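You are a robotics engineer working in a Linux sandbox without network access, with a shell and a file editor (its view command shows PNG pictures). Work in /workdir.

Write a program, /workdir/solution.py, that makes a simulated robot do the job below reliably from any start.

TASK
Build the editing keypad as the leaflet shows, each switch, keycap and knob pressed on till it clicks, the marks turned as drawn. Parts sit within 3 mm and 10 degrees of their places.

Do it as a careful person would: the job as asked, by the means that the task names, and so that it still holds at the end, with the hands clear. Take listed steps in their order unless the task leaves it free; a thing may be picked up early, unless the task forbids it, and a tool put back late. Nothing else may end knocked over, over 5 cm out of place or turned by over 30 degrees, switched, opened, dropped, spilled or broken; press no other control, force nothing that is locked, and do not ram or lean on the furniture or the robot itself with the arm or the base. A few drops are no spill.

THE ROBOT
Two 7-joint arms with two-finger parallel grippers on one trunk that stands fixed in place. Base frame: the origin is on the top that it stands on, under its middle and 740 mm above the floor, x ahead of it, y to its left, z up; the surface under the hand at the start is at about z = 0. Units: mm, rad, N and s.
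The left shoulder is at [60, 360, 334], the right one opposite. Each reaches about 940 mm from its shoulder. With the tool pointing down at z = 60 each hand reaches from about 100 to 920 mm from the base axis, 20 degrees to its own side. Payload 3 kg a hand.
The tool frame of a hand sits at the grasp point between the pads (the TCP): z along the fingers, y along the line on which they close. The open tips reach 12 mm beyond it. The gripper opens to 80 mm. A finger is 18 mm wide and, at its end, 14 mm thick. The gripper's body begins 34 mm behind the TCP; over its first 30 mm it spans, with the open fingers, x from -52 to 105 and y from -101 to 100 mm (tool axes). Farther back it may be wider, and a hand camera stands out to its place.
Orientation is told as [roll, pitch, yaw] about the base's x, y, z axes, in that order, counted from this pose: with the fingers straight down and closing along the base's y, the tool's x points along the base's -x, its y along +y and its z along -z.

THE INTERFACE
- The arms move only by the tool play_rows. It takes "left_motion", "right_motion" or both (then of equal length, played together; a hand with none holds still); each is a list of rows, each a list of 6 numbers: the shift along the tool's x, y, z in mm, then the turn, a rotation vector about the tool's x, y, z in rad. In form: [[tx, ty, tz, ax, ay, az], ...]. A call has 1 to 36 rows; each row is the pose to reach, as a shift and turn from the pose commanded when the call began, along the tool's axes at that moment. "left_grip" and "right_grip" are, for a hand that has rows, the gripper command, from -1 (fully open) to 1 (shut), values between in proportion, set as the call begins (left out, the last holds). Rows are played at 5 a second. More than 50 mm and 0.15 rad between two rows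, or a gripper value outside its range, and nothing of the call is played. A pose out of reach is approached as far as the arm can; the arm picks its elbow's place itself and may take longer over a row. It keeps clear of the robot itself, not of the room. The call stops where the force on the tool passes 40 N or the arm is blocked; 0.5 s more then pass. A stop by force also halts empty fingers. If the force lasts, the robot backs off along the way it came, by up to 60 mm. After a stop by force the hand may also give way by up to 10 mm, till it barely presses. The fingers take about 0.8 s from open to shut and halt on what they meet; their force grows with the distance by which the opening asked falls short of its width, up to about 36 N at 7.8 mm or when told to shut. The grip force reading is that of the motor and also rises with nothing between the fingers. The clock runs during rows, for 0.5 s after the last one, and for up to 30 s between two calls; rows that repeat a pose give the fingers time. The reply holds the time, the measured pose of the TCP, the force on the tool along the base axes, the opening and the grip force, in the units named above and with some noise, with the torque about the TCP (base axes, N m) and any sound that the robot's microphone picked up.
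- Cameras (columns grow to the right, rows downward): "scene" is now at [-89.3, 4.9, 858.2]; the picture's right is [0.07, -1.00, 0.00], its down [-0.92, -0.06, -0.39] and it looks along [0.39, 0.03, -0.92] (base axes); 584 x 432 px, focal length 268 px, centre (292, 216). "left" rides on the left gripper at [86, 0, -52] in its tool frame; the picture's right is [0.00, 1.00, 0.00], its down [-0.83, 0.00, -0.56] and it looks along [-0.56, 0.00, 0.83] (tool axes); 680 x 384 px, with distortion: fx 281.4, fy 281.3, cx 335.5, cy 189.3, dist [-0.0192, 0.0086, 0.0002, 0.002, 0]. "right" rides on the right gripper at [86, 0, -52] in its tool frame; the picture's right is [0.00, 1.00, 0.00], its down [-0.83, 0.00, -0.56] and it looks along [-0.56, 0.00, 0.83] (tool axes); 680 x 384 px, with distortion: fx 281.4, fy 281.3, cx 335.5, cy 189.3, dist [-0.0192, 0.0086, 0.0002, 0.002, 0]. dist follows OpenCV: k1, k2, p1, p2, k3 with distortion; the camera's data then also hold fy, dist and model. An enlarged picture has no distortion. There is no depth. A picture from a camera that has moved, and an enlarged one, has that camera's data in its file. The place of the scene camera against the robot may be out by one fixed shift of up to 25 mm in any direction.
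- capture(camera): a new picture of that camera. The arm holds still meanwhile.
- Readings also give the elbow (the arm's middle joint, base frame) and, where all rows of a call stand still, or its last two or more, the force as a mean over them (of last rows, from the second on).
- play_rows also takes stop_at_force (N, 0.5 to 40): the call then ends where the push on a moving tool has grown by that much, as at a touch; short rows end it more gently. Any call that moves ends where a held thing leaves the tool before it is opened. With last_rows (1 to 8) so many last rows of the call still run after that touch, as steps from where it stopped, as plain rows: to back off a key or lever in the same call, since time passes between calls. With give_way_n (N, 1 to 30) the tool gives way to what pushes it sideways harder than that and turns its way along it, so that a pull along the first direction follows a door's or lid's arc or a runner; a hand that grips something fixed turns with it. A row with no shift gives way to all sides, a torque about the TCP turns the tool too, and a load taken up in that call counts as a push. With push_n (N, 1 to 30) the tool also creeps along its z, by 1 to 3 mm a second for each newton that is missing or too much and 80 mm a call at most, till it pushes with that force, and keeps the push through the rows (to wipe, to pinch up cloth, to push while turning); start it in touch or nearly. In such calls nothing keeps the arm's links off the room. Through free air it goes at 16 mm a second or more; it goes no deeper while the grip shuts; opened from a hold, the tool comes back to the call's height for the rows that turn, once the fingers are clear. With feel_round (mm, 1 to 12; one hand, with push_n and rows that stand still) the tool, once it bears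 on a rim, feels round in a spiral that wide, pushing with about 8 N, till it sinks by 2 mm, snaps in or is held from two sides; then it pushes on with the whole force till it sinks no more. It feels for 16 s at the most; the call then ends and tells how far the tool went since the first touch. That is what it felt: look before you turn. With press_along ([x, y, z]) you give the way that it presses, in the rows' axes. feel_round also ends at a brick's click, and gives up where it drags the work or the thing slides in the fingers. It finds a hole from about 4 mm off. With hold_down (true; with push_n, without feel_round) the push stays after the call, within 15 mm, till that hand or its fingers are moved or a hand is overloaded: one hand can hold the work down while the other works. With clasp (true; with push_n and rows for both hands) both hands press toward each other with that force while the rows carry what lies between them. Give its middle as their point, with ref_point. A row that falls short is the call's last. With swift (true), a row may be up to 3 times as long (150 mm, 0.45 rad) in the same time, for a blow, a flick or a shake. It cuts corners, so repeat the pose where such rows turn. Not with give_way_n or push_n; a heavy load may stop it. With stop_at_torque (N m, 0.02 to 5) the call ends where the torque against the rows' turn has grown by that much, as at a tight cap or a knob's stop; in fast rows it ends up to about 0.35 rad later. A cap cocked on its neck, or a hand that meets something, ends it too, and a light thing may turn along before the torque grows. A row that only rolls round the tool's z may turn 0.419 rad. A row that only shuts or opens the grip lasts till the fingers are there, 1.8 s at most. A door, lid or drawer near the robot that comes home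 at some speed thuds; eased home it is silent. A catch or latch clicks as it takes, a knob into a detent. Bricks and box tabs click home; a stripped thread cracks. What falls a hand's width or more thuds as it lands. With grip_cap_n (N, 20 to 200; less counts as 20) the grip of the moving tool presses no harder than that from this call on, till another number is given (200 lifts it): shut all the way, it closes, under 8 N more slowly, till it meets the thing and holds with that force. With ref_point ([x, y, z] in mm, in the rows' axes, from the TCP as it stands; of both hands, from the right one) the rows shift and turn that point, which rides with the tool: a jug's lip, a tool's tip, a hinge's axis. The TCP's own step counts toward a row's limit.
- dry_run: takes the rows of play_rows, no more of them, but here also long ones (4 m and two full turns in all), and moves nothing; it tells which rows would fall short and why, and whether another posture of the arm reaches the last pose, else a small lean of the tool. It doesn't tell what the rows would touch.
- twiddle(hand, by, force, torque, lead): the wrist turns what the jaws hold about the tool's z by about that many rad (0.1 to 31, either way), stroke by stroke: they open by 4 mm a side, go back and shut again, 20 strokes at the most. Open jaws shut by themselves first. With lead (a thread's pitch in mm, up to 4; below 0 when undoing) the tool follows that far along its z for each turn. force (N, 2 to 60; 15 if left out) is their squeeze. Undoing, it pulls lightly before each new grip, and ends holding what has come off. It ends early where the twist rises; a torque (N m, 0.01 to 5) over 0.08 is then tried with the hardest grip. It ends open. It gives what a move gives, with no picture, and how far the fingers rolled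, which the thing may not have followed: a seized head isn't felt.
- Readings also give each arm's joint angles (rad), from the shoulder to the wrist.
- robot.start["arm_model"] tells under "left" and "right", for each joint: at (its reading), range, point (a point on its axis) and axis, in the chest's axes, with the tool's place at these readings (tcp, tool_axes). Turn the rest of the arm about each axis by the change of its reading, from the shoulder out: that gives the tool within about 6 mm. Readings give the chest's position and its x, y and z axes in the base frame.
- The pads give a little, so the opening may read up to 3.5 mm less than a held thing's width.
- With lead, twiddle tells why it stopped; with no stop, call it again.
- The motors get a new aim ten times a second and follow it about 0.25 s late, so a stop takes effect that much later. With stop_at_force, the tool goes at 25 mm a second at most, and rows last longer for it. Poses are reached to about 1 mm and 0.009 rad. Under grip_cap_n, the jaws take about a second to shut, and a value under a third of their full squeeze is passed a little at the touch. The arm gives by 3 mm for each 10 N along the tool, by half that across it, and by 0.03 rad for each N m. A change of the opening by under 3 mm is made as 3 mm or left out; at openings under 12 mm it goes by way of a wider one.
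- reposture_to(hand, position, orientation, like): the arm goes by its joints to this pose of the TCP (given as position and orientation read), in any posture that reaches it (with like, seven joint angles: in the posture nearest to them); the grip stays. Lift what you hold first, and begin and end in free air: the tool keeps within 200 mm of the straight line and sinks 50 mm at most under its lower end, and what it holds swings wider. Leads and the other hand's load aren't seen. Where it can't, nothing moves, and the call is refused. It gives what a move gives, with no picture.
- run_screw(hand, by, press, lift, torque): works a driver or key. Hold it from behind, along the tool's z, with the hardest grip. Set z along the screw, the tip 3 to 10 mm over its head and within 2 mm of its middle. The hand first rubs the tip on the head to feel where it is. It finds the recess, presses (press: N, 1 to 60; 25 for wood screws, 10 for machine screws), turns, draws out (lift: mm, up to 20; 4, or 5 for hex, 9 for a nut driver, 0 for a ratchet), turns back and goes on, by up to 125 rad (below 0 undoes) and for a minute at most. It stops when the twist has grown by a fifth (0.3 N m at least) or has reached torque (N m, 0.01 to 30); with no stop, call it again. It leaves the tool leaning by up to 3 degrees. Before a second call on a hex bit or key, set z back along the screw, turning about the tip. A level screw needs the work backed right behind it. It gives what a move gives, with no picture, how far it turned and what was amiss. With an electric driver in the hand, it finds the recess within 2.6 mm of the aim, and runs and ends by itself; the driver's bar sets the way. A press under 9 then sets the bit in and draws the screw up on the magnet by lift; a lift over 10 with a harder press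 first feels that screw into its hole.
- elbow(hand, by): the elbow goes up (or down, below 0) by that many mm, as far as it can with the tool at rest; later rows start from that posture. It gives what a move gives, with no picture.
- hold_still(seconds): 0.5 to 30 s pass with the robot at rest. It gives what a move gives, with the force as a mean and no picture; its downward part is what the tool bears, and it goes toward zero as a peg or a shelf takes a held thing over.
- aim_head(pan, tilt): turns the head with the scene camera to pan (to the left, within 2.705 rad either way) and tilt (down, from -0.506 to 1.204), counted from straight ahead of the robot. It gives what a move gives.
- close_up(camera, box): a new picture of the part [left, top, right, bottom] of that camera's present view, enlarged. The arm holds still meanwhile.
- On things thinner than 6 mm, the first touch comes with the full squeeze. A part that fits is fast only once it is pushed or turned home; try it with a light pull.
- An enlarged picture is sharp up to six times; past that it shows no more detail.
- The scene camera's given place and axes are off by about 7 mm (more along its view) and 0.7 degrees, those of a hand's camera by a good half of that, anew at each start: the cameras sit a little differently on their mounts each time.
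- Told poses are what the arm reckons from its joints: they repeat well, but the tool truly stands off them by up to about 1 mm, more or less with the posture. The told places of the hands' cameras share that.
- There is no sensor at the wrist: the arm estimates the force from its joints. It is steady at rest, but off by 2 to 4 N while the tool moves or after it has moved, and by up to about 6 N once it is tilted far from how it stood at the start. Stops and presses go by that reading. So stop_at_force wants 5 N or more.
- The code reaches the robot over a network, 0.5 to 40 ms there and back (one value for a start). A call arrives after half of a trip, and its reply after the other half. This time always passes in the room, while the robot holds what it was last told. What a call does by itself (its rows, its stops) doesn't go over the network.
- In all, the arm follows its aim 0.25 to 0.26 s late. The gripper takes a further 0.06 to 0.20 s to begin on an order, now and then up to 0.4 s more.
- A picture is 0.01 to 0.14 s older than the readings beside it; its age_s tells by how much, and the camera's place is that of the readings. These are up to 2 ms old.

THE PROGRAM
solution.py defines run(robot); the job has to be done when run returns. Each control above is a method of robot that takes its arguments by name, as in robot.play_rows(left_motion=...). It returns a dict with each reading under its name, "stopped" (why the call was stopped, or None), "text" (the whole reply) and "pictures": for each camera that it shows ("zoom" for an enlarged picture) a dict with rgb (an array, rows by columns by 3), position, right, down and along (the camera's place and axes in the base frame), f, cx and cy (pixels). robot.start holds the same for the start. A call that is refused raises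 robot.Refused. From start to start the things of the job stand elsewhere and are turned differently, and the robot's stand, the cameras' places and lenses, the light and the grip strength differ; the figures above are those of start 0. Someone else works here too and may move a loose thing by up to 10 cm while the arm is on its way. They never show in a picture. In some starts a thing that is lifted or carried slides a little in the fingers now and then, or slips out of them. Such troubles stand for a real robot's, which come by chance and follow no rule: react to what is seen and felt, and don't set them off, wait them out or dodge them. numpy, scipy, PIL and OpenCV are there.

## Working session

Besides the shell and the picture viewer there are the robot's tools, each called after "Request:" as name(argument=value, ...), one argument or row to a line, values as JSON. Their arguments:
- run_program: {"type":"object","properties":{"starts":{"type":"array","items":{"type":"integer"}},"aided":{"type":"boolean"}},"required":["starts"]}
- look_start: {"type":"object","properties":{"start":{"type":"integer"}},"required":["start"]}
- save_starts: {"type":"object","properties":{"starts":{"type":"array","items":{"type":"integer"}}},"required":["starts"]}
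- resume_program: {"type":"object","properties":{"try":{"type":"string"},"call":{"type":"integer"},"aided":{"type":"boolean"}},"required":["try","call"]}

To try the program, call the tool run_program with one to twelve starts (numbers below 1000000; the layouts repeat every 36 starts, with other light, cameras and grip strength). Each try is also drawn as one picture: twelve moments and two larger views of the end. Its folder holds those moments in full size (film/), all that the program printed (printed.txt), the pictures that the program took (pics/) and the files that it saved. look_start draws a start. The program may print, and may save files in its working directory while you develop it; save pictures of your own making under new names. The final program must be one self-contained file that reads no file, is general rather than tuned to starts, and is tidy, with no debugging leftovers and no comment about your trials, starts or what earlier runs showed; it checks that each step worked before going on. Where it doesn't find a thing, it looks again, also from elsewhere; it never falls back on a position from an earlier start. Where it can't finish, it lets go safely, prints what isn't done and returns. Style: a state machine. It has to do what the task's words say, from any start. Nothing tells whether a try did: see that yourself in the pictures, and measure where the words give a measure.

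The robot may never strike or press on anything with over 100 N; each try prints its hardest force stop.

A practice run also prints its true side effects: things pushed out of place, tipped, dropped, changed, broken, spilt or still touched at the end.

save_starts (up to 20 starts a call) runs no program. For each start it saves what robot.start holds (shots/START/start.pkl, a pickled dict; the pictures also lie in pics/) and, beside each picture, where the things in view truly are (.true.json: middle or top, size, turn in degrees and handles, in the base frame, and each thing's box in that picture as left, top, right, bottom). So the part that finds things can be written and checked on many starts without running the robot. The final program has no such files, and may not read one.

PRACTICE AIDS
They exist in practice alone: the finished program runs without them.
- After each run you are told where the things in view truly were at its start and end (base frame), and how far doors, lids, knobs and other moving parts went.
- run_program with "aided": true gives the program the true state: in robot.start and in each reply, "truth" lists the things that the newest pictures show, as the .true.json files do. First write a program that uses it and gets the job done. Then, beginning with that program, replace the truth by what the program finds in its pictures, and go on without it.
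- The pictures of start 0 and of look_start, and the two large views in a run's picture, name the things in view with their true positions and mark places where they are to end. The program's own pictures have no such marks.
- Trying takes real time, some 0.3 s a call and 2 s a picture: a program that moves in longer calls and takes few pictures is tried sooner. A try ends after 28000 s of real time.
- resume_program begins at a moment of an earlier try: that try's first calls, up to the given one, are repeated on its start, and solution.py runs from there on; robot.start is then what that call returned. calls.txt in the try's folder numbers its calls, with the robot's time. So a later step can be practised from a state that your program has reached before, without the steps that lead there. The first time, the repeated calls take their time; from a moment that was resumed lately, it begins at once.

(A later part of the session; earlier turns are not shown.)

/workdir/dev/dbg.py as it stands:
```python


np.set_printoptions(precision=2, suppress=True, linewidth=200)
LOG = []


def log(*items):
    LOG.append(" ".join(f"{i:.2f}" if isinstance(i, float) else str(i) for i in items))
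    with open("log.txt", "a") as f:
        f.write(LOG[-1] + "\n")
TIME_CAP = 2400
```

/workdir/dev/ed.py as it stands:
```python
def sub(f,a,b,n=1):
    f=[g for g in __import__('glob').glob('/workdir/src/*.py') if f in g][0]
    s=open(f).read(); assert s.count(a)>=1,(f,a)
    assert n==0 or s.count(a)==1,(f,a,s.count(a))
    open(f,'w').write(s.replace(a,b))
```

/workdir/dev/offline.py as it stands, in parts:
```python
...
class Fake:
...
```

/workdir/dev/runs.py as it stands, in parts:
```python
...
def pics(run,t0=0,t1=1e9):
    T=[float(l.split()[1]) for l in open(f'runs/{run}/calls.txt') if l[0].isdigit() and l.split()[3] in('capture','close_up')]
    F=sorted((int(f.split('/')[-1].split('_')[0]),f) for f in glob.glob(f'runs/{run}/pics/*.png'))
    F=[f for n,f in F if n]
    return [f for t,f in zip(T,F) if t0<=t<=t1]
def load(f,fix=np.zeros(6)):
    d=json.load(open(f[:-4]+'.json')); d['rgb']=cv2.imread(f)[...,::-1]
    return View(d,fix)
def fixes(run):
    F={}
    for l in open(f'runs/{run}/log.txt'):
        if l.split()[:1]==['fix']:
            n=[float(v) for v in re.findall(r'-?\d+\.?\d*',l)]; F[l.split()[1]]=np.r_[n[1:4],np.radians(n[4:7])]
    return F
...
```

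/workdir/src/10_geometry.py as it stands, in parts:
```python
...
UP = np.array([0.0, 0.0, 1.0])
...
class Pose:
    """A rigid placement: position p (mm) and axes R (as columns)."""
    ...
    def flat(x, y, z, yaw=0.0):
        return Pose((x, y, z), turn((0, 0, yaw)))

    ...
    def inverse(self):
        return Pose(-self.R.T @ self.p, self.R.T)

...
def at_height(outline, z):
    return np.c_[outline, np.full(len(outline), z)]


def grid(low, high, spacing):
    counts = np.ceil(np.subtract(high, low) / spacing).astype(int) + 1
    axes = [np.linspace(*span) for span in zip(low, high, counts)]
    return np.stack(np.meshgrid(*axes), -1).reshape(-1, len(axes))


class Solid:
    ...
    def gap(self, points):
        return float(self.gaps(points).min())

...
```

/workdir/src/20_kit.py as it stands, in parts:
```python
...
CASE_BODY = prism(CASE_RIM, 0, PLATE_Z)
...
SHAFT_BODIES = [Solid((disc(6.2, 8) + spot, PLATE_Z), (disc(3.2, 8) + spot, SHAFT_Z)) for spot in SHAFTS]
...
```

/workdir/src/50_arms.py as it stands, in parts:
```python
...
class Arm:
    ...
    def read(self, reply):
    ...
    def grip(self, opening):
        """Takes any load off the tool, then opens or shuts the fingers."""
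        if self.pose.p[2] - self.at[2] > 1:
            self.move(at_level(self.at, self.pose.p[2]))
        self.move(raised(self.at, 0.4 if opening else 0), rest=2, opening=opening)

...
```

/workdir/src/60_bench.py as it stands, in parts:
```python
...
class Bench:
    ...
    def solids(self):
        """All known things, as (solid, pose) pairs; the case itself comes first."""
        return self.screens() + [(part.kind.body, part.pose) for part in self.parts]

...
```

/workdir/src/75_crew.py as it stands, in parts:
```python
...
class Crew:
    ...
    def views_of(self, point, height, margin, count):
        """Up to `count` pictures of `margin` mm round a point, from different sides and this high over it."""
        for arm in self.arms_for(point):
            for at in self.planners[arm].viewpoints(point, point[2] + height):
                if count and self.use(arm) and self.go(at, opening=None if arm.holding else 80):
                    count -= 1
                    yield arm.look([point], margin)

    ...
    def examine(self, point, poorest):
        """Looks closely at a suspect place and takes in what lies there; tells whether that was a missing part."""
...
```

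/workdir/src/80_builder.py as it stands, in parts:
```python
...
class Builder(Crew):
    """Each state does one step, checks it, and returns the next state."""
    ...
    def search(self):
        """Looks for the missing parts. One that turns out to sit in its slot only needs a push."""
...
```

```bash
cd /workdir && python - <<'EOF'
import glob,re
rows=[]
for f in sorted(glob.glob('runs/0[23]*/log.txt')):
  try:
    L=open(f).read().split('\n')
    job=None
    for i,l in enumerate(L):
        if 'JOB' in l: job=l
        if l.strip().startswith('gripped'):
            z,w=map(float,l.split()[1:3])
            nxt=[x for x in L[i+1:i+60] if re.match(r'(mishap|aim|set_down|lose|choose)',x) or 'FORCED' in x][:1]
            m=re.search(r'JOB (\w+) ([\w ]+?) \[([^\]]*)\]',job)
            at=list(map(float,m.group(3).split()))
            rows.append((f[5:17],m.group(2),at[4],z,w,nxt[0].split()[0] if nxt else ''))
  except Exception as e: pass
import collections
print(len(rows))
for lo,hi in((-9,-1),(-1,1),(1,2),(2,3),(3,99)):
    for tilt in (0,1):
        R=[r for r in rows if lo<=r[3]<hi and (r[2]!=0)==tilt]
        print(lo,hi,'tilt' if tilt else 'flat',len(R),dict(collections.Counter(r[5] for r in R)))
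for r in rows:
    if r[3]>2.5 or r[5]=='lose': print(r)
EOF
```

```text
2939
-9 -1 flat 3 {'aim': 3}
-9 -1 tilt 2 {'lose': 1, 'set_down': 1}
-1 1 flat 2309 {'set_down': 264, 'choose': 114, 'aim': 1752, 'mishap': 59, 'lose': 12, 'FORCED': 108}
-1 1 tilt 484 {'set_down': 431, 'choose': 11, 'mishap': 16, 'lose': 26}
1 2 flat 68 {'aim': 44, 'mishap': 6, 'FORCED': 6, 'set_down': 10, 'choose': 2}
1 2 tilt 29 {'lose': 2, 'set_down': 26, 'mishap': 1}
2 3 flat 26 {'aim': 19, 'set_down': 1, 'FORCED': 4, 'mishap': 2}
2 3 tilt 5 {'lose': 2, 'set_down': 3}
3 99 flat 7 {'aim': 2, 'lose': 3, 'mishap': 2}
3 99 tilt 4 {'mishap': 2, 'lose': 2}
('024_start14/', 'switch', 0.85, -1.11, 0.0, 'lose')
('024_start14/', 'switch', -0.5, -0.78, 0.0, 'lose')
('024_start16/', 'switch', 0.0, 0.0, 0.0, 'lose')
('024_start16/', 'switch', -0.5, 0.12, 0.0, 'lose')
('024_start16/', 'switch', -0.5, 0.32, 0.0, 'lose')
('024_start2/l', 'blue keycap', -0.5, 1.72, 0.0, 'lose')
('024_start2/l', 'blue keycap', -0.5, 2.72, 0.0, 'lose')
('024_start6/l', 'switch', 0.0, 3.0, 13.3, 'aim')
('024_start6/l', 'white keycap', 0.0, 8.9, 0.0, 'lose')
('024_start8/l', 'knob', 0.85, -0.61, 0.0, 'lose')
('026_start14/', 'switch', 0.0, -0.3, 0.0, 'lose')
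('026_start2/l', 'green keycap', 0.0, -0.6, 0.0, 'lose')
('026_start2/l', 'black keycap', 0.0, 5.7, 14.5, 'mishap')
('026_start6/l', 'purple keycap', 0.0, 9.2, 0.0, 'lose')
('027_start12/', 'switch', -0.5, -0.11, 32.6, 'lose')
('027_start37/', 'white keycap', 0.0, -0.5, 0.0, 'lose')
('027_start40/', 'switch', 0.0, 2.9, 13.3, 'aim')
('027_start41/', 'pink keycap', -0.6, 3.12, 22.7, 'mishap')
('027_start46/', 'switch', 0.85, 0.19, 0.0, 'lose')
('027_start46/', 'switch', 0.85, 0.69, 0.0, 'lose')
('027_start49/', 'blue keycap', -0.5, 0.37, 25.0, 'lose')
('027_start49/', 'blue keycap', -0.5, 2.12, 33.4, 'lose')
('028_start12/', 'switch', 0.85, 0.19, 0.0, 'lose')
('028_start40/', 'switch', 0.0, 0.2, 0.0, 'lose')
('028_start40/', 'switch', 0.85, 0.09, 0.0, 'lose')
('028_start40/', 'switch', 0.85, -0.01, 0.0, 'lose')
('028_start51/', 'switch', -0.6, 0.1, 0.0, 'lose')
('028_start55/', 'switch', -0.6, 0.3, 0.0, 'lose')
('029_start87/', 'switch', -0.5, 24.22, 0.0, 'lose')
('029_start88/', 'switch', -0.5, 0.32, 11.9, 'lose')
('029_start91/', 'switch', 0.0, -0.1, 0.0, 'lose')
('032_start108', 'switch', 0.0, 2.8, 13.3, 'mishap')
('032_start110', 'blue keycap', 0.85, 0.09, 0.0, 'lose')
('032_start111', 'white keycap', 0.0, 0.1, 0.0, 'lose')
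('032_start120', 'case', 0.0, 106.1, 0.0, 'choose')
('032_start120', 'case', 0.0, 107.0, 0.0, 'choose')
('033_start121', 'pink keycap', -0.5, 0.42, 0.0, 'lose')
('033_start122', 'purple keycap', -0.5, 0.15, 0.0, 'lose')
('033_start159', 'switch', 0.95, 0.41, 0.0, 'lose')
('034_start126', 'switch', 0.0, 0.2, 0.0, 'lose')
('034_start151', 'switch', 0.0, 0.3, 0.0, 'lose')
('034_start155', 'switch', -0.5, -0.03, 0.0, 'lose')
('034_start155', 'switch', -0.5, 0.36, 0.0, 'lose')
('034_start155', 'green keycap', 0.0, 0.5, 0.0, 'lose')
('034_start155', 'blue keycap', 0.0, 3.0, 17.1, 'aim')
('034_start157', 'pink keycap', 0.6, 1.8, 0.0, 'lose')
('036_start160', 'switch', 0.0, -0.4, 0.0, 'lose')
('036_start160', 'switch', 0.95, 0.01, 0.0, 'lose')
('036_start180', 'pink keycap', 0.0, 4.4, 16.5, 'mishap')
('036_start182', 'black keycap', 0.0, 5.85, 0.0, 'lose')
('036_start195', 'switch', 0.95, 0.41, 13.0, 'lose')
('037_start216', 'red keycap', -0.5, -0.06, 0.0, 'lose')
('037_start216', 'red keycap', -0.5, -0.2, 0.0, 'lose')
('037_start219', 'yellow keycap', -0.3, 4.5, 16.1, 'mishap')
('037_start219', 'purple keycap', -0.5, 0.12, 0.0, 'lose')
('037_start223', 'green keycap', -0.3, 8.9, 0.0, 'lose')
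('037_start230', 'pink keycap', 0.0, -0.15, 10.1, 'lose')
('037_start232', 'switch', 0.95, -0.19, 0.0, 'lose')
```

```bash
cd /workdir && python - <<'EOF'
import sys
sys.path.insert(0,'dev')
from ed import sub
sub('60_','''    def vacant(self, points):
        """Those of the points that could be the middle of a part."""
        gaps = [solid.gaps(pose.inverse()(points)) for solid, pose in self.solids() if solid not in SHAFT_BODIES]
        return points[np.min(gaps + [points[:, 2]], 0) > 1.5]

    def supports(self, part):
        """Whether there is something under a part that it can rest on."""
        over_case = CASE_BODY.gap(self.case.inverse()([part.middle * (1, 1, 0) + UP])) < 8
        return -2.5 < part.bottom < (46 if over_case else 3)
''','''    def ceilings(self, points):
        """How high the underside of a part can rest at each of these places."""
        return np.where(CASE_BODY.gaps(self.case.inverse()(at_height(points[:, :2], 1))) < 8, 46, 3)

    def vacant(self, points):
        """Those of the points that could be the middle of a part."""
        gaps = [solid.gaps(pose.inverse()(points)) for solid, pose in self.solids() if solid not in SHAFT_BODIES]
        return points[np.min(gaps + [points[:, 2] - 1, self.ceilings(points) + 13 - points[:, 2]], 0) > 1.5]

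    def supports(self, part):
        """Whether there is something under a part that it can rest on."""
        return -2.5 < part.bottom < self.ceilings(part.middle[None])[0]
''')
sub('75_','''        near = point + grid((-21, -21, -15), (21, 21, 21), 3)
        for view in self.views_of(point, 85, 38, 3):
''','''        near = np.vstack([point, bench.vacant(point + grid((-21, -21, -15), (21, 21, 21), 3))])
        for view in self.views_of(point, 85, 38, 3):
''')
sub('80_','''        return arm.holding and 0.65 * grip.width < arm.width < grip.opening - 3
''','''        rode_up = arm.pose.p[2] - grip.at[2] > 3.5
        return arm.holding and 0.65 * grip.width < arm.width < grip.opening - 3 and not rode_up
''')
EOF
sed -n 1,137p src/10_geometry.py; cat dev/offline.py; cat dev/x_drop.py dev/build.sh
```

```text
import collections
import functools
import itertools

import cv2
import numpy as np
from scipy import ndimage
from scipy.optimize import least_squares
from scipy.spatial import ConvexHull
from scipy.spatial.transform import Rotation

# ---------------------------------------------------------------- geometry

QUARTER = np.pi / 2
UP = np.array([0.0, 0.0, 1.0])


def wrap(angle, period=2 * np.pi):
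    return (angle + period / 2) % period - period / 2


def turn(vector):
    return cv2.Rodrigues(np.asarray(vector, float))[0]


def turn_vector(matrix):
    return Rotation.from_matrix(matrix).as_rotvec()


class Pose:
    """A rigid placement: position p (mm) and axes R (as columns)."""

    def __init__(self, p=(0, 0, 0), R=None):
        self.p = np.array(p, float)
        self.R = np.eye(3) if R is None else R

    @staticmethod
    def flat(x, y, z, yaw=0.0):
        return Pose((x, y, z), turn((0, 0, yaw)))

    def __matmul__(self, other):
        return Pose(self.p + self.R @ other.p, self.R @ other.R)

    def __call__(self, points):
        return np.asarray(points, float) @ self.R.T + self.p

    def inverse(self):
        return Pose(-self.R.T @ self.p, self.R.T)

    def moved(self, shift):
        return Pose(self.p + shift, self.R)

    def nudged(self, step):
        """Shifted and turned along its own axes by a six-vector."""
        return self @ Pose(step[:3], turn(step[3:6]))

    def step_to(self, other):
        relative = self.inverse() @ other
        return np.r_[relative.p, turn_vector(relative.R)]

    @property
    def yaw(self):
        return float(np.arctan2(-self.R[0, 1], self.R[1, 1]))

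    @property
    def tilt(self):
        return float(np.arccos(min(1.0, abs(self.R[2, 2]))))


def apart(one, other, radius=80.0):
    """How far, at the most, points within `radius` of the origin of a pose lie from those of another."""
    step = one.step_to(other)
    return np.linalg.norm(step[:3]) + radius * np.linalg.norm(step[3:])


TOOL_DOWN = np.diag([-1.0, 1.0, -1.0])


def tool_pose(position, yaw, pitch=0.0):
    return Pose(position, turn((0, 0, yaw)) @ turn((0, pitch, 0)) @ TOOL_DOWN)


def rectangle(x0, x1, y0, y1):
    return np.array([(x0, y0), (x1, y0), (x1, y1), (x0, y1)], float)


def square(half):
    return rectangle(-half, half, -half, half)


def disc(radius, sides=24):
    angles = np.arange(sides) * 2 * np.pi / sides
    return radius * np.stack([np.cos(angles), np.sin(angles)], 1)


def rounded(half, radius):
    corner = [half - radius + radius * np.array([np.cos(a), np.sin(a)]) for a in (0, QUARTER / 2, QUARTER)]
    return np.vstack([np.array(corner) @ turn((0, 0, k * QUARTER))[:2, :2].T for k in range(4)])


def at_height(outline, z):
    return np.c_[outline, np.full(len(outline), z)]


def grid(low, high, spacing):
    counts = np.ceil(np.subtract(high, low) / spacing).astype(int) + 1
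    axes = [np.linspace(*span) for span in zip(low, high, counts)]
    return np.stack(np.meshgrid(*axes), -1).reshape(-1, len(axes))


class Solid:
    """The convex body spanned by level outlines, given as (outline, height) pairs."""

    def __init__(self, *levels):
        self.points = np.vstack([at_height(outline, z) for outline, z in levels])
        self.planes = np.unique(ConvexHull(self.points).equations.round(6), axis=0)
        self.middle = self.points.mean(0)
        self.radius = np.linalg.norm(self.points - self.middle, axis=1).max()

    def gaps(self, points):
        """How far each point lies outside the body, at the least."""
        return (points @ self.planes[:, :3].T + self.planes[:, 3]).max(1)

    def gap(self, points):
        return float(self.gaps(points).min())

    def hides(self, eye, points, grow=-0.08):
        start = self.planes[:, :3] @ eye + self.planes[:, 3] - grow
        rate = (points - eye) @ self.planes[:, :3].T
        crossing = -start / np.where(np.abs(rate) < 1e-9, 1e-9, rate)
        enter = np.where(rate < 0, crossing, -np.inf).max(1)
        leave = np.where(rate >= 0, crossing, np.inf).min(1)
        return (enter < leave) & (enter < 1) & (leave > 0)


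def prism(outline, bottom, top):
    return Solid((outline, bottom), (outline, top))
exec(open('/workdir/dev/runs.py').read())
class Fake:
    Refused=Exception
    def __init__(s,n): s.start=pickle.load(open(f'shots/{n}/start.pkl','rb'))
def world(s):
    V,T=survey(s); b=Builder(Fake(s)); B=b.bench
    B.leaflet,B.leaflet_margin=find_leaflet(V[0]),9.0
    for t in T:
        c=t['centre']; n=t['name']
        if 'leaflet' in n: continue
        k=SWITCH if 'switch' in n else KNOB if 'knob' in n else next((k for k in KEYCAPS if k.name in n),None)
        if k: B.parts.append(Part(k,Pose.flat(c[0],c[1],0,np.radians(t['yaw'])),1))
        else: tc=t
    g=[Pose.flat(*tc['centre'][:2],0,np.radians(tc['yaw'])+k*QUARTER) for k in range(4)]
    B.case=g[0]
    return b,tc
TIME_CAP = 2600


class Clumsy(Builder):
    def carry(self):
        arm, job = self.arm, self.job
        chance = {"switch": 0.22, "keycap": 0.25, "knob": 0.6}[job.part.kind.group]
        if job.slot and not job.tries and self.rng.random() < chance and self.quota[job.part.kind.group] > 0:
            self.quota[job.part.kind.group] -= 1
            arm.rise(hover(arm.at)[2])
            way = self.planner.way(job.goal)
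            if way:
                trace = arm.trace(way, 10, 0.06)
                near = [k for k, at in enumerate(trace) if np.linalg.norm((at - job.goal)[:2]) < 70]
                k = self.rng.choice(near) if self.rng.random() < 0.65 else self.rng.integers(len(trace))
                k = max(0, k - 2)
                if k: arm.move(*trace[:k:3], trace[k])
                arm.move(*trace[k:k + 5], opening=job.grip.opening + 6, step=15)
                log("    FORCED", arm.pose.p)
                arm.grip(0)
                return self.mishap
        return super().carry()


def run(robot):
    builder = Clumsy(robot)
    builder.rng = np.random.default_rng(int(robot.start["pictures"]["scene"]["rgb"].sum()))
    builder.quota = {"switch": 2, "keycap": 3, "knob": 2}
    builder.run()
#!/bin/bash
# dev build keeps the #DBG lines; "final" drops them
cd /workdir
if [ "$1" = final ]; then cat src/*.py | grep -v '#DBG' > solution.py
else cat src/*.py dev/dbg.py $1 > solution.py; fi
python -m pyflakes solution.py 2>/dev/null; python -c "import solution"
```

```bash
cd /workdir && dev/build.sh && cat > /tmp/a.py <<'EOF'
exec(open('/workdir/dev/offline.py').read())
run='037_start227'
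F=fixes(run)
P=pics(run,1095,1125)
views=[load(P[i],F['left']) for i in (2,3,4)]
for v in views: v.screens=[]
b=Builder(Fake(0)); B=b.bench
B.case=Pose.flat(185.36,-71.95,0.07,np.radians(87.67))
for s in B.slots[:-1]: s.filled=True
b.views_of=lambda *a: iter(views)
def log(*a): print(*a)
print(b.examine(np.array([317.76,-29.41,12.18]),0.7), [(p.middle,p.pose.tilt) for p in B.parts])
EOF
python /tmp/a.py; cat dev/data.py | head -20
```

```text
      odd 0.33555743
      odd 0.31385803
      odd 0.4089262
      examined [317.76 -29.41  12.18] [320.76 -32.41   3.18] [('knob', array([320.17, -30.37,  12.03]), np.float64(0.9), 90, np.float64(0.78))]
True [(array([320.17, -30.37,  12.03]), 1.5624805147458096)]
import pickle,glob,numpy as np,sys
sys.path.insert(0,'dev')
exec(''.join(open(f).read() for f in sorted(glob.glob('src/*.py'))))
np.set_printoptions(precision=2,suppress=True,linewidth=170)
def survey(s):
    D=pickle.load(open(glob.glob(f'runs/01[123]_start{s}/survey.pkl')[0],'rb'))
    V=[View(list(o['pictures'].values())[0]) for o in D]
    T={}
    import json
    for t in [t for o in D for t in o['truth']]+[t for f in glob.glob(f'shots/{s}/pics/*.true.json') for t in json.load(open(f))['things']]:
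        T[(t['name'],tuple(t['centre']))]=t
    return V,list(T.values())
```

```bash
cd /workdir && python - <<'EOF'
import sys
sys.path.insert(0,'dev')
from ed import sub
sub('60_','[points[:, 2] - 1, self.ceilings','[points[:, 2] - 2.5, self.ceilings')
EOF
python /tmp/a.py; dev/build.sh dev/x_drop.py; awk 'length>120 && !/#DBG/' src/*.py
```

```text
      odd 0.33555743
      odd 0.31385803
      odd 0.40726855
      examined [317.76 -29.41  12.18] [317.76 -35.41   9.18] [('knob', array([320.17, -30.37,  12.03]), np.float64(0.9), 90, np.float64(0.78))]
True [(array([320.17, -30.37,  12.03]), 1.5627105357519073)]
```

Request:
run_program(
  starts=[227,219,252,253,254,256,257,259,262,264,267,269],
)

```text
start 227: the program ran to its end; ended at 1826 s after 1704 calls; force stops 12, the hardest at 42 N; side effects: none; picture: runs/038_start227/film.png
truly, at the start (base frame, mm): keypad case middle [188.0, -76.0, 19.0], turned 88.0 degrees; white keycap middle [450.0, -158.0, 5.0], turned -7.0 degrees; green keycap middle [268.0, 86.0, 5.0], turned 46.0 degrees; yellow keycap middle [427.0, 22.0, 5.0], turned -109.0 degrees; black keycap middle [397.0, -220.0, 5.0], turned 111.0 degrees; purple keycap middle [363.0, -117.0, 5.0], turned 170.0 degrees; key switch middle [433.0, 134.0, 8.0], turned -15.0 degrees; red keycap middle [506.0, -221.0, 5.0], turned 162.0 degrees; blue keycap middle [416.0, -259.0, 5.0], turned -108.0 degrees; pink keycap middle [463.0, -93.0, 5.0], turned -20.0 degrees; orange keycap middle [73.0, -183.0, 5.0], turned -59.0 degrees; knurled knob middle [382.0, -12.0, 9.0], turned -120.0 degrees; knurled knob middle [240.0, -260.0, 9.0], turned -4.0 degrees; leaflet middle [606.0, 27.0, 133.0], turned -90.0 degrees
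truly, at the end (base frame, mm): keypad case middle [188.0, -72.0, 19.0], turned 88.0 degrees; white keycap middle [165.0, -143.0, 36.0], turned 88.0 degrees; green keycap middle [166.0, -118.0, 36.0], turned 88.0 degrees; yellow keycap middle [167.0, -93.0, 36.0], turned -93.0 degrees; black keycap middle [168.0, -68.0, 36.0], turned 177.0 degrees; purple keycap middle [169.0, -43.0, 36.0], turned 88.0 degrees; key switch middle [169.0, -43.0, 27.0], turned -92.0 degrees; red keycap middle [209.0, -145.0, 36.0], turned 88.0 degrees; blue keycap middle [210.0, -120.0, 36.0], turned -92.0 degrees; pink keycap middle [211.0, -95.0, 36.0], turned -92.0 degrees; orange keycap middle [212.0, -70.0, 36.0], turned -92.0 degrees; knurled knob middle [170.0, -4.0, 35.0], turned 105.0 degrees; knurled knob middle [214.0, -6.0, 35.0], turned -99.0 degrees
The keypad is built.

start 219: the program ran to its end; ended at 971 s after 1042 calls; force stops 0; side effects: none; picture: runs/038_start219/film.png
truly, at the start (base frame, mm): keypad case middle [292.0, 54.0, 19.0], turned 170.0 degrees; key switch middle [435.0, 91.0, 8.0], turned -71.0 degrees; yellow keycap middle [136.0, -15.0, 5.0], turned -27.0 degrees; black keycap middle [218.0, -160.0, 5.0], turned 53.0 degrees; purple keycap middle [487.0, -157.0, 5.0], turned -159.0 degrees; pink keycap middle [393.0, 214.0, 5.0], turned 117.0 degrees; key switch middle [482.0, 411.0, 8.0], turned 59.0 degrees; knurled knob middle [363.0, 307.0, 9.0], turned -112.0 degrees; knurled knob middle [358.0, -129.0, 9.0], turned 57.0 degrees; leaflet middle [583.0, 157.0, 133.0], turned -87.0 degrees
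truly, at the end (base frame, mm): keypad case middle [292.0, 55.0, 19.0], turned 170.0 degrees; white keycap middle [359.0, 21.0, 36.0], turned 170.0 degrees; key switch middle [285.0, 35.0, 27.0], turned -100.0 degrees; key switch middle [359.0, 21.0, 27.0], turned -100.0 degrees; key switch middle [334.0, 26.0, 27.0], turned 80.0 degrees; black keycap middle [285.0, 35.0, 36.0], turned 80.0 degrees; purple keycap middle [260.0, 39.0, 36.0], turned 170.0 degrees; key switch middle [260.0, 39.0, 27.0], turned 170.0 degrees; red keycap middle [367.0, 65.0, 36.0], turned 170.0 degrees; key switch middle [310.0, 30.0, 27.0], turned 80.0 degrees; blue keycap middle [342.0, 69.0, 36.0], turned 80.0 degrees; key switch middle [317.0, 74.0, 27.0], turned -10.0 degrees; pink keycap middle [317.0, 74.0, 36.0], turned 170.0 degrees; key switch middle [293.0, 78.0, 27.0], turned -10.0 degrees; orange keycap middle [293.0, 78.0, 36.0], turned -10.0 degrees; knurled knob middle [230.0, 89.0, 35.0], turned -171.0 degrees
The keypad is built.

start 252: the program ran to its end; ended at 2058 s after 1808 calls; force stops 6, the hardest at 43 N; side effects: none; picture: runs/038_start252/film.png
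truly, at the start (base frame, mm): keypad case middle [335.0, 165.0, 19.0], turned -165.0 degrees; white keycap middle [189.0, 116.0, 5.0], turned -43.0 degrees; green keycap middle [151.0, -242.0, 5.0], turned -49.0 degrees; yellow keycap middle [361.0, -44.0, 5.0], turned 42.0 degrees; black keycap middle [382.0, -91.0, 5.0], turned 94.0 degrees; purple keycap middle [258.0, -16.0, 5.0], turned 99.0 degrees; key switch middle [408.0, 19.0, 8.0], turned 49.0 degrees; key switch middle [371.0, 290.0, 8.0], turned 124.0 degrees; key switch middle [411.0, 303.0, 8.0], turned -102.0 degrees; key switch middle [395.0, 63.0, 8.0], turned 3.0 degrees; orange keycap middle [167.0, -96.0, 5.0], turned 144.0 degrees; knurled knob middle [382.0, 362.0, 9.0], turned -111.0 degrees; knurled knob middle [232.0, -184.0, 9.0], turned 130.0 degrees; leaflet middle [601.0, 106.0, 133.0], turned -92.0 degrees
truly, at the end (base frame, mm): 
Not done: knob 1, knob 2

start 253: the program ran to its end; ended at 1226 s after 1193 calls; force stops 2, the hardest at 40 N; side effects: none; picture: runs/038_start253/film.png
truly, at the start (base frame, mm): keypad case middle [169.0, -67.0, 19.0], turned -128.0 degrees; key switch middle [394.0, 274.0, 8.0], turned -154.0 degrees; black keycap middle [497.0, -252.0, 5.0], turned 2.0 degrees; purple keycap middle [445.0, 66.0, 5.0], turned -124.0 degrees; red keycap middle [430.0, -176.0, 5.0], turned -113.0 degrees; key switch middle [447.0, 265.0, 8.0], turned -96.0 degrees; pink keycap middle [397.0, 108.0, 5.0], turned -57.0 degrees; knurled knob middle [364.0, -245.0, 9.0], turned -60.0 degrees; leaflet middle [588.0, -4.0, 133.0], turned -89.0 degrees
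truly, at the end (base frame, mm): keypad case middle [188.0, -42.0, 19.0], turned -112.0 degrees; key switch middle [206.0, -53.0, 27.0], turned 68.0 degrees; yellow keycap middle [215.0, -29.0, 36.0], turned -112.0 degrees; black keycap middle [206.0, -53.0, 36.0], turned -22.0 degrees; purple keycap middle [197.0, -76.0, 36.0], turned -112.0 degrees; key switch middle [197.0, -76.0, 27.0], turned -112.0 degrees; pink keycap middle [175.0, -13.0, 36.0], turned -112.0 degrees; key switch middle [215.0, -29.0, 27.0], turned -112.0 degrees; orange keycap middle [165.0, -36.0, 36.0], turned -22.0 degrees; knurled knob middle [141.0, -95.0, 35.0], turned -67.0 degrees; knurled knob middle [182.0, -112.0, 35.0], turned -82.0 degrees
The keypad is built.

start 254: the program ran to its end; ended at 1330 s after 1270 calls; force stops 1, the hardest at 40 N; side effects: none; picture: runs/038_start254/film.png
truly, at the start (base frame, mm): keypad case middle [329.0, 152.0, 19.0], turned 86.0 degrees; green keycap middle [416.0, 15.0, 5.0], turned 45.0 degrees; key switch middle [408.0, 308.0, 8.0], turned -119.0 degrees; red keycap middle [461.0, 26.0, 5.0], turned -65.0 degrees; knurled knob middle [280.0, 306.0, 9.0], turned -56.0 degrees; knurled knob middle [209.0, -170.0, 9.0], turned 169.0 degrees; leaflet middle [606.0, 179.0, 133.0], turned -90.0 degrees
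truly, at the end (base frame, mm): keypad case middle [324.0, 142.0, 19.0], turned 88.0 degrees; white keycap middle [301.0, 71.0, 36.0], turned 88.0 degrees; green keycap middle [301.0, 96.0, 36.0], turned 88.0 degrees; black keycap middle [303.0, 146.0, 36.0], turned 88.0 degrees; purple keycap middle [304.0, 171.0, 36.0], turned 88.0 degrees; red keycap middle [345.0, 69.0, 36.0], turned 178.0 degrees; blue keycap middle [345.0, 94.0, 36.0], turned 88.0 degrees; pink keycap middle [346.0, 119.0, 36.0], turned 88.0 degrees; key switch middle [304.0, 171.0, 27.0], turned -92.0 degrees; knurled knob middle [305.0, 210.0, 35.0], turned 31.0 degrees; knurled knob middle [349.0, 208.0, 35.0], turned -107.0 degrees
The keypad is built.

start 256: the program ran to its end; ended at 1322 s after 1245 calls; force stops 0; side effects: none; picture: runs/038_start256/film.png
truly, at the start (base frame, mm): keypad case middle [299.0, 189.0, 19.0], turned -93.0 degrees; yellow keycap middle [442.0, 288.0, 5.0], turned 3.0 degrees; black keycap middle [371.0, -105.0, 5.0], turned 136.0 degrees; purple keycap middle [267.0, 42.0, 5.0], turned -53.0 degrees; blue keycap middle [456.0, 60.0, 5.0], turned 14.0 degrees; knurled knob middle [502.0, -61.0, 9.0], turned 119.0 degrees; leaflet middle [591.0, 232.0, 133.0], turned -88.0 degrees
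truly, at the end (base frame, mm): keypad case middle [354.0, 129.0, 19.0], turned -116.0 degrees; key switch middle [405.0, 184.0, 27.0], turned 154.0 degrees; white keycap middle [405.0, 184.0, 36.0], turned -115.0 degrees; key switch middle [372.0, 117.0, 27.0], turned -26.0 degrees; green keycap middle [486.0, 83.0, 5.0], turned -135.0 degrees; key switch middle [343.0, 158.0, 27.0], turned 154.0 degrees; yellow keycap middle [383.0, 139.0, 36.0], turned 65.0 degrees; black keycap middle [372.0, 117.0, 36.0], turned 154.0 degrees; key switch middle [394.0, 162.0, 27.0], turned -116.0 degrees; key switch middle [354.0, 181.0, 27.0], turned 64.0 degrees; key switch middle [383.0, 139.0, 27.0], turned -25.0 degrees; blue keycap middle [354.0, 181.0, 36.0], turned 65.0 degrees; key switch middle [361.0, 94.0, 27.0], turned 154.0 degrees; pink keycap middle [343.0, 158.0, 36.0], turned 65.0 degrees; key switch middle [332.0, 136.0, 27.0], turned 64.0 degrees; orange keycap middle [332.0, 136.0, 36.0], turned 64.0 degrees
Not done: green keycap, knob 1, knob 2

start 257: the program ran to its end; ended at 1043 s after 1063 calls; force stops 1, the hardest at 40 N; side effects: none; picture: runs/038_start257/film.png
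truly, at the start (base frame, mm): keypad case middle [219.0, -44.0, 19.0], turned 162.0 degrees; green keycap middle [355.0, -229.0, 5.0], turned 50.0 degrees; red keycap middle [330.0, -166.0, 5.0], turned 64.0 degrees; pink keycap middle [418.0, -301.0, 5.0], turned 24.0 degrees; knurled knob middle [210.0, 340.0, 9.0], turned -19.0 degrees; leaflet middle [572.0, 29.0, 133.0], turned -86.0 degrees
truly, at the end (base frame, mm): keypad case middle [223.0, -44.0, 19.0], turned 162.0 degrees; white keycap middle [285.0, -87.0, 36.0], turned 162.0 degrees; key switch middle [190.0, -55.0, 27.0], turned 161.0 degrees; green keycap middle [261.0, -79.0, 36.0], turned 162.0 degrees; black keycap middle [213.0, -63.0, 36.0], turned -108.0 degrees; purple keycap middle [190.0, -55.0, 36.0], turned 162.0 degrees; red keycap middle [298.0, -45.0, 36.0], turned 71.0 degrees; blue keycap middle [275.0, -37.0, 36.0], turned -108.0 degrees; pink keycap middle [251.0, -29.0, 36.0], turned -19.0 degrees; knurled knob middle [167.0, -1.0, 35.0], turned -84.0 degrees; knurled knob middle [153.0, -43.0, 35.0], turned 105.0 degrees
The keypad is built.

start 259: the program ran to its end; ended at 5129 s after 5485 calls; force stops 0; side effects: none; picture: runs/038_start259/film.png
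truly, at the start (base frame, mm): keypad case middle [228.0, 258.0, 19.0], turned -112.0 degrees; white keycap middle [415.0, 184.0, 5.0], turned -178.0 degrees; key switch middle [462.0, 165.0, 8.0], turned 138.0 degrees; purple keycap middle [62.0, 125.0, 5.0], turned 167.0 degrees; key switch middle [461.0, 398.0, 8.0], turned 79.0 degrees; key switch middle [419.0, 495.0, 8.0], turned -133.0 degrees; key switch middle [420.0, 456.0, 8.0], turned -164.0 degrees; orange keycap middle [202.0, -172.0, 5.0], turned 168.0 degrees; knurled knob middle [316.0, 95.0, 9.0], turned 80.0 degrees; knurled knob middle [351.0, -42.0, 9.0], turned 29.0 degrees; leaflet middle [604.0, 185.0, 133.0], turned -89.0 degrees
truly, at the end (base frame, mm): keypad case middle [228.0, 258.0, 19.0], turned -112.0 degrees; white keycap middle [415.0, 184.0, 5.0], turned -178.0 degrees; key switch middle [462.0, 165.0, 8.0], turned 138.0 degrees; black keycap middle [351.0, 155.0, 5.0], turned 45.0 degrees; purple keycap middle [62.0, 125.0, 5.0], turned 167.0 degrees; red keycap middle [423.0, -46.0, 5.0], turned 37.0 degrees; blue keycap middle [378.0, 68.0, 5.0], turned 24.0 degrees; pink keycap middle [386.0, 113.0, 5.0], turned -133.0 degrees; orange keycap middle [202.0, -172.0, 5.0], turned 168.0 degrees; knurled knob middle [316.0, 95.0, 9.0], turned 80.0 degrees; knurled knob middle [351.0, -42.0, 9.0], turned 29.0 degrees
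Not done: switch 1, switch 2, switch 3, switch 4, switch 5, switch 6, switch 7, switch 8, switch 9, white keycap, green keycap, yellow keycap, black keycap, purple keycap, red keycap, blue keycap, pink keycap, orange keycap, knob 1, knob 2

start 262: the program ran to its end; ended at 1076 s after 1137 calls; force stops 0; side effects: none; picture: runs/038_start262/film.png
truly, at the start (base frame, mm): keypad case middle [280.0, 90.0, 19.0], turned -90.0 degrees; key switch middle [422.0, 279.0, 8.0], turned 74.0 degrees; key switch middle [428.0, 40.0, 8.0], turned 36.0 degrees; key switch middle [418.0, 180.0, 8.0], turned -135.0 degrees; blue keycap middle [394.0, -59.0, 5.0], turned 20.0 degrees; key switch middle [479.0, 271.0, 8.0], turned -101.0 degrees; pink keycap middle [412.0, 141.0, 5.0], turned -28.0 degrees; knurled knob middle [250.0, -79.0, 9.0], turned -174.0 degrees; knurled knob middle [455.0, -128.0, 9.0], turned -19.0 degrees; leaflet middle [590.0, 1.0, 133.0], turned -91.0 degrees
truly, at the end (base frame, mm): keypad case middle [279.0, 86.0, 19.0], turned -93.0 degrees; key switch middle [301.0, 107.0, 27.0], turned 86.0 degrees; white keycap middle [304.0, 157.0, 36.0], turned -93.0 degrees; key switch middle [260.0, 159.0, 27.0], turned 87.0 degrees; key switch middle [257.0, 109.0, 27.0], turned -93.0 degrees; yellow keycap middle [301.0, 107.0, 36.0], turned 87.0 degrees; key switch middle [256.0, 84.0, 27.0], turned 177.0 degrees; black keycap middle [300.0, 82.0, 36.0], turned 177.0 degrees; key switch middle [304.0, 157.0, 27.0], turned 87.0 degrees; purple keycap middle [299.0, 57.0, 36.0], turned -92.0 degrees; key switch middle [299.0, 57.0, 27.0], turned -92.0 degrees; red keycap middle [260.0, 159.0, 36.0], turned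 88.0 degrees; key switch middle [303.0, 132.0, 27.0], turned 87.0 degrees; blue keycap middle [259.0, 134.0, 36.0], turned -92.0 degrees; key switch middle [259.0, 134.0, 27.0], turned 177.0 degrees; pink keycap middle [257.0, 109.0, 36.0], turned -93.0 degrees
The keypad is built.

start 264: the program crashed; ended at 45 s after 41 calls; force stops 0; side effects: none; picture: runs/038_start264/film.png
truly, at the start (base frame, mm): keypad case middle [139.0, 194.0, 19.0], turned -111.0 degrees; key switch middle [355.0, 394.0, 8.0], turned -64.0 degrees; white keycap middle [397.0, -143.0, 5.0], turned -11.0 degrees; green keycap middle [272.0, -66.0, 5.0], turned 52.0 degrees; black keycap middle [206.0, -58.0, 5.0], turned -129.0 degrees; key switch middle [326.0, 87.0, 8.0], turned -166.0 degrees; purple keycap middle [186.0, -162.0, 5.0], turned 115.0 degrees; red keycap middle [257.0, -130.0, 5.0], turned -42.0 degrees; key switch middle [322.0, 309.0, 8.0], turned -83.0 degrees; pink keycap middle [36.0, -117.0, 5.0], turned -104.0 degrees; orange keycap middle [5.0, 90.0, 5.0], turned 42.0 degrees; knurled knob middle [296.0, 235.0, 9.0], turned -18.0 degrees; knurled knob middle [349.0, 190.0, 9.0], turned -149.0 degrees; leaflet middle [497.0, 145.0, 133.0], turned -90.0 degrees
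truly, at the end (base frame, mm): keypad case middle [140.0, 141.0, 19.0], turned -110.0 degrees; key switch middle [355.0, 394.0, 8.0], turned -64.0 degrees; white keycap middle [397.0, -143.0, 5.0], turned -11.0 degrees; green keycap middle [272.0, -66.0, 5.0], turned 52.0 degrees; key switch middle [204.0, 328.0, 8.0], turned -80.0 degrees; yellow keycap middle [257.0, 158.0, 5.0], turned -51.0 degrees; key switch middle [273.0, 368.0, 8.0], turned -60.0 degrees; black keycap middle [206.0, -58.0, 5.0], turned -129.0 degrees; key switch middle [326.0, 87.0, 8.0], turned -166.0 degrees; red keycap middle [257.0, -130.0, 5.0], turned -42.0 degrees; blue keycap middle [269.0, 114.0, 5.0], turned 66.0 degrees; key switch middle [322.0, 309.0, 8.0], turned -83.0 degrees; pink keycap middle [36.0, -117.0, 5.0], turned -104.0 degrees; key switch middle [257.0, 236.0, 8.0], turned -171.0 degrees; orange keycap middle [5.0, 90.0, 5.0], turned 42.0 degrees; knurled knob middle [296.0, 235.0, 9.0], turned -18.0 degrees
Traceback (most recent call last):
  File "solution.py", line 2120, in run
    builder.run()
    ~~~~~~~~~~~^^
  File "solution.py", line 1694, in run
    state = state()
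  File "solution.py", line 1731, in find_case
    if (before or self.plans > 1) and self.look_at_case():
                                      ~~~~~~~~~~~~~~~~~^^
  File "solution.py", line 1557, in look_at_case
    return any(self.measure_case(view) for view in self.views_of(self.bench.case.p, 170, 300, 4))
  File "solution.py", line 1557, in <genexpr>
    return any(self.measure_case(view) for view in self.views_of(self.bench.case.p, 170, 300, 4))
                                                   ~~~~~~~~~~~~~^^^^^^^^^^^^^^^^^^^^^^^^^^^^^^^^
  File "solution.py", line 1539, in views_of
    if count and self.use(arm) and self.go(at, opening=None if arm.holding else 80):
                 ~~~~~~~~^^^^^
  File "solution.py", line 1528, in use
    return bool(arm) and (arm.calibrated or self.calibrate_hand() or self.calibrate_hand())
                                            ~~~~~~~~~~~~~~~~~~~^^
  File "solution.py", line 1580, in calibrate_hand
    fixed = len(sightings) > 2 and calibrate(sightings, case_shape(bench.slots), level, HAND_LEEWAY)
                                   ~~~~~~~~~^^^^^^^^^^^^^^^^^^^^^^^^^^^^^^^^^^^^^^^^^^^^^^^^^^^^^^^^
  File "solution.py", line 653, in calibrate
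    edge.measure(pose, reach)
    ~~~~~~~~~~~~^^^^^^^^^^^^^
  File "solution.py", line 364, in measure
    self.scale = view.scale(pose(np.average(self.points, 0, view.inside(pixels) + 1e-6)))
                                 ~~~~~~~~~~^^^^^^^^^^^^^^^^^^^^^^^^^^^^^^^^^^^^^^^^^^^^
ZeroDivisionError: Weights sum to zero, can't be normalized

start 267: the program ran to its end; ended at 1614 s after 1539 calls; force stops 2, the hardest at 40 N; side effects: none; picture: runs/038_start267/film.png
truly, at the start (base frame, mm): keypad case middle [302.0, 64.0, 19.0], turned -105.0 degrees; white keycap middle [396.0, -256.0, 5.0], turned 31.0 degrees; green keycap middle [109.0, -50.0, 5.0], turned -80.0 degrees; yellow keycap middle [212.0, -169.0, 5.0], turned -57.0 degrees; key switch middle [80.0, 224.0, 8.0], turned 11.0 degrees; black keycap middle [161.0, -85.0, 5.0], turned 158.0 degrees; key switch middle [328.0, 330.0, 8.0], turned -34.0 degrees; purple keycap middle [232.0, -249.0, 5.0], turned 30.0 degrees; key switch middle [27.0, 171.0, 8.0], turned -47.0 degrees; red keycap middle [417.0, -150.0, 5.0], turned 160.0 degrees; blue keycap middle [196.0, 48.0, 5.0], turned 115.0 degrees; pink keycap middle [171.0, -268.0, 5.0], turned 55.0 degrees; key switch middle [319.0, 253.0, 8.0], turned -99.0 degrees; orange keycap middle [305.0, -231.0, 5.0], turned -117.0 degrees; knurled knob middle [441.0, 280.0, 9.0], turned -120.0 degrees; knurled knob middle [252.0, -80.0, 9.0], turned -136.0 degrees
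truly, at the end (base frame, mm): keypad case middle [292.0, 62.0, 19.0], turned -102.0 degrees; key switch middle [279.0, 112.0, 27.0], turned 168.0 degrees; white keycap middle [328.0, 128.0, 36.0], turned -102.0 degrees; green keycap middle [322.0, 104.0, 36.0], turned -102.0 degrees; key switch middle [317.0, 79.0, 27.0], turned -12.0 degrees; yellow keycap middle [317.0, 79.0, 36.0], turned 79.0 degrees; key switch middle [274.0, 88.0, 27.0], turned -12.0 degrees; black keycap middle [312.0, 55.0, 36.0], turned 168.0 degrees; key switch middle [307.0, 30.0, 27.0], turned -12.0 degrees; purple keycap middle [307.0, 30.0, 36.0], turned -102.0 degrees; key switch middle [284.0, 137.0, 27.0], turned -12.0 degrees; red keycap middle [284.0, 137.0, 36.0], turned 78.0 degrees; key switch middle [269.0, 63.0, 27.0], turned -12.0 degrees; blue keycap middle [279.0, 112.0, 36.0], turned 78.0 degrees; key switch middle [322.0, 104.0, 27.0], turned 78.0 degrees; pink keycap middle [274.0, 88.0, 36.0], turned 78.0 degrees
The keypad is built.

start 269: the program ran to its end; ended at 1490 s after 1451 calls; force stops 1, the hardest at 40 N; side effects: none; picture: runs/038_start269/film.png
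truly, at the start (base frame, mm): keypad case middle [225.0, 112.0, 19.0], turned -86.0 degrees; white keycap middle [361.0, 199.0, 5.0], turned -138.0 degrees; yellow keycap middle [301.0, -136.0, 5.0], turned -69.0 degrees; black keycap middle [464.0, -65.0, 5.0], turned -9.0 degrees; key switch middle [516.0, 401.0, 8.0], turned 93.0 degrees; blue keycap middle [207.0, -226.0, 5.0], turned 88.0 degrees; orange keycap middle [298.0, -213.0, 5.0], turned 8.0 degrees; knurled knob middle [185.0, 330.0, 9.0], turned -135.0 degrees; knurled knob middle [346.0, -147.0, 9.0], turned -96.0 degrees; leaflet middle [595.0, 90.0, 133.0], turned -89.0 degrees
truly, at the end (base frame, mm): keypad case middle [232.0, 113.0, 19.0], turned -86.0 degrees; key switch middle [207.0, 133.0, 27.0], turned 94.0 degrees; white keycap middle [248.0, 186.0, 36.0], turned -87.0 degrees; key switch middle [250.0, 161.0, 27.0], turned -176.0 degrees; green keycap middle [250.0, 161.0, 36.0], turned -86.0 degrees; key switch middle [253.0, 111.0, 27.0], turned 4.0 degrees; yellow keycap middle [251.0, 136.0, 36.0], turned -86.0 degrees; key switch middle [255.0, 86.0, 27.0], turned 4.0 degrees; black keycap middle [253.0, 111.0, 36.0], turned -87.0 degrees; purple keycap middle [255.0, 86.0, 36.0], turned -87.0 degrees; key switch middle [209.0, 108.0, 27.0], turned 94.0 degrees; red keycap middle [204.0, 183.0, 36.0], turned -176.0 degrees; blue keycap middle [206.0, 158.0, 36.0], turned 94.0 degrees; key switch middle [206.0, 158.0, 27.0], turned -86.0 degrees; pink keycap middle [207.0, 133.0, 36.0], turned 94.0 degrees; key switch middle [251.0, 136.0, 27.0], turned -86.0 degrees
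The keypad is built.
```

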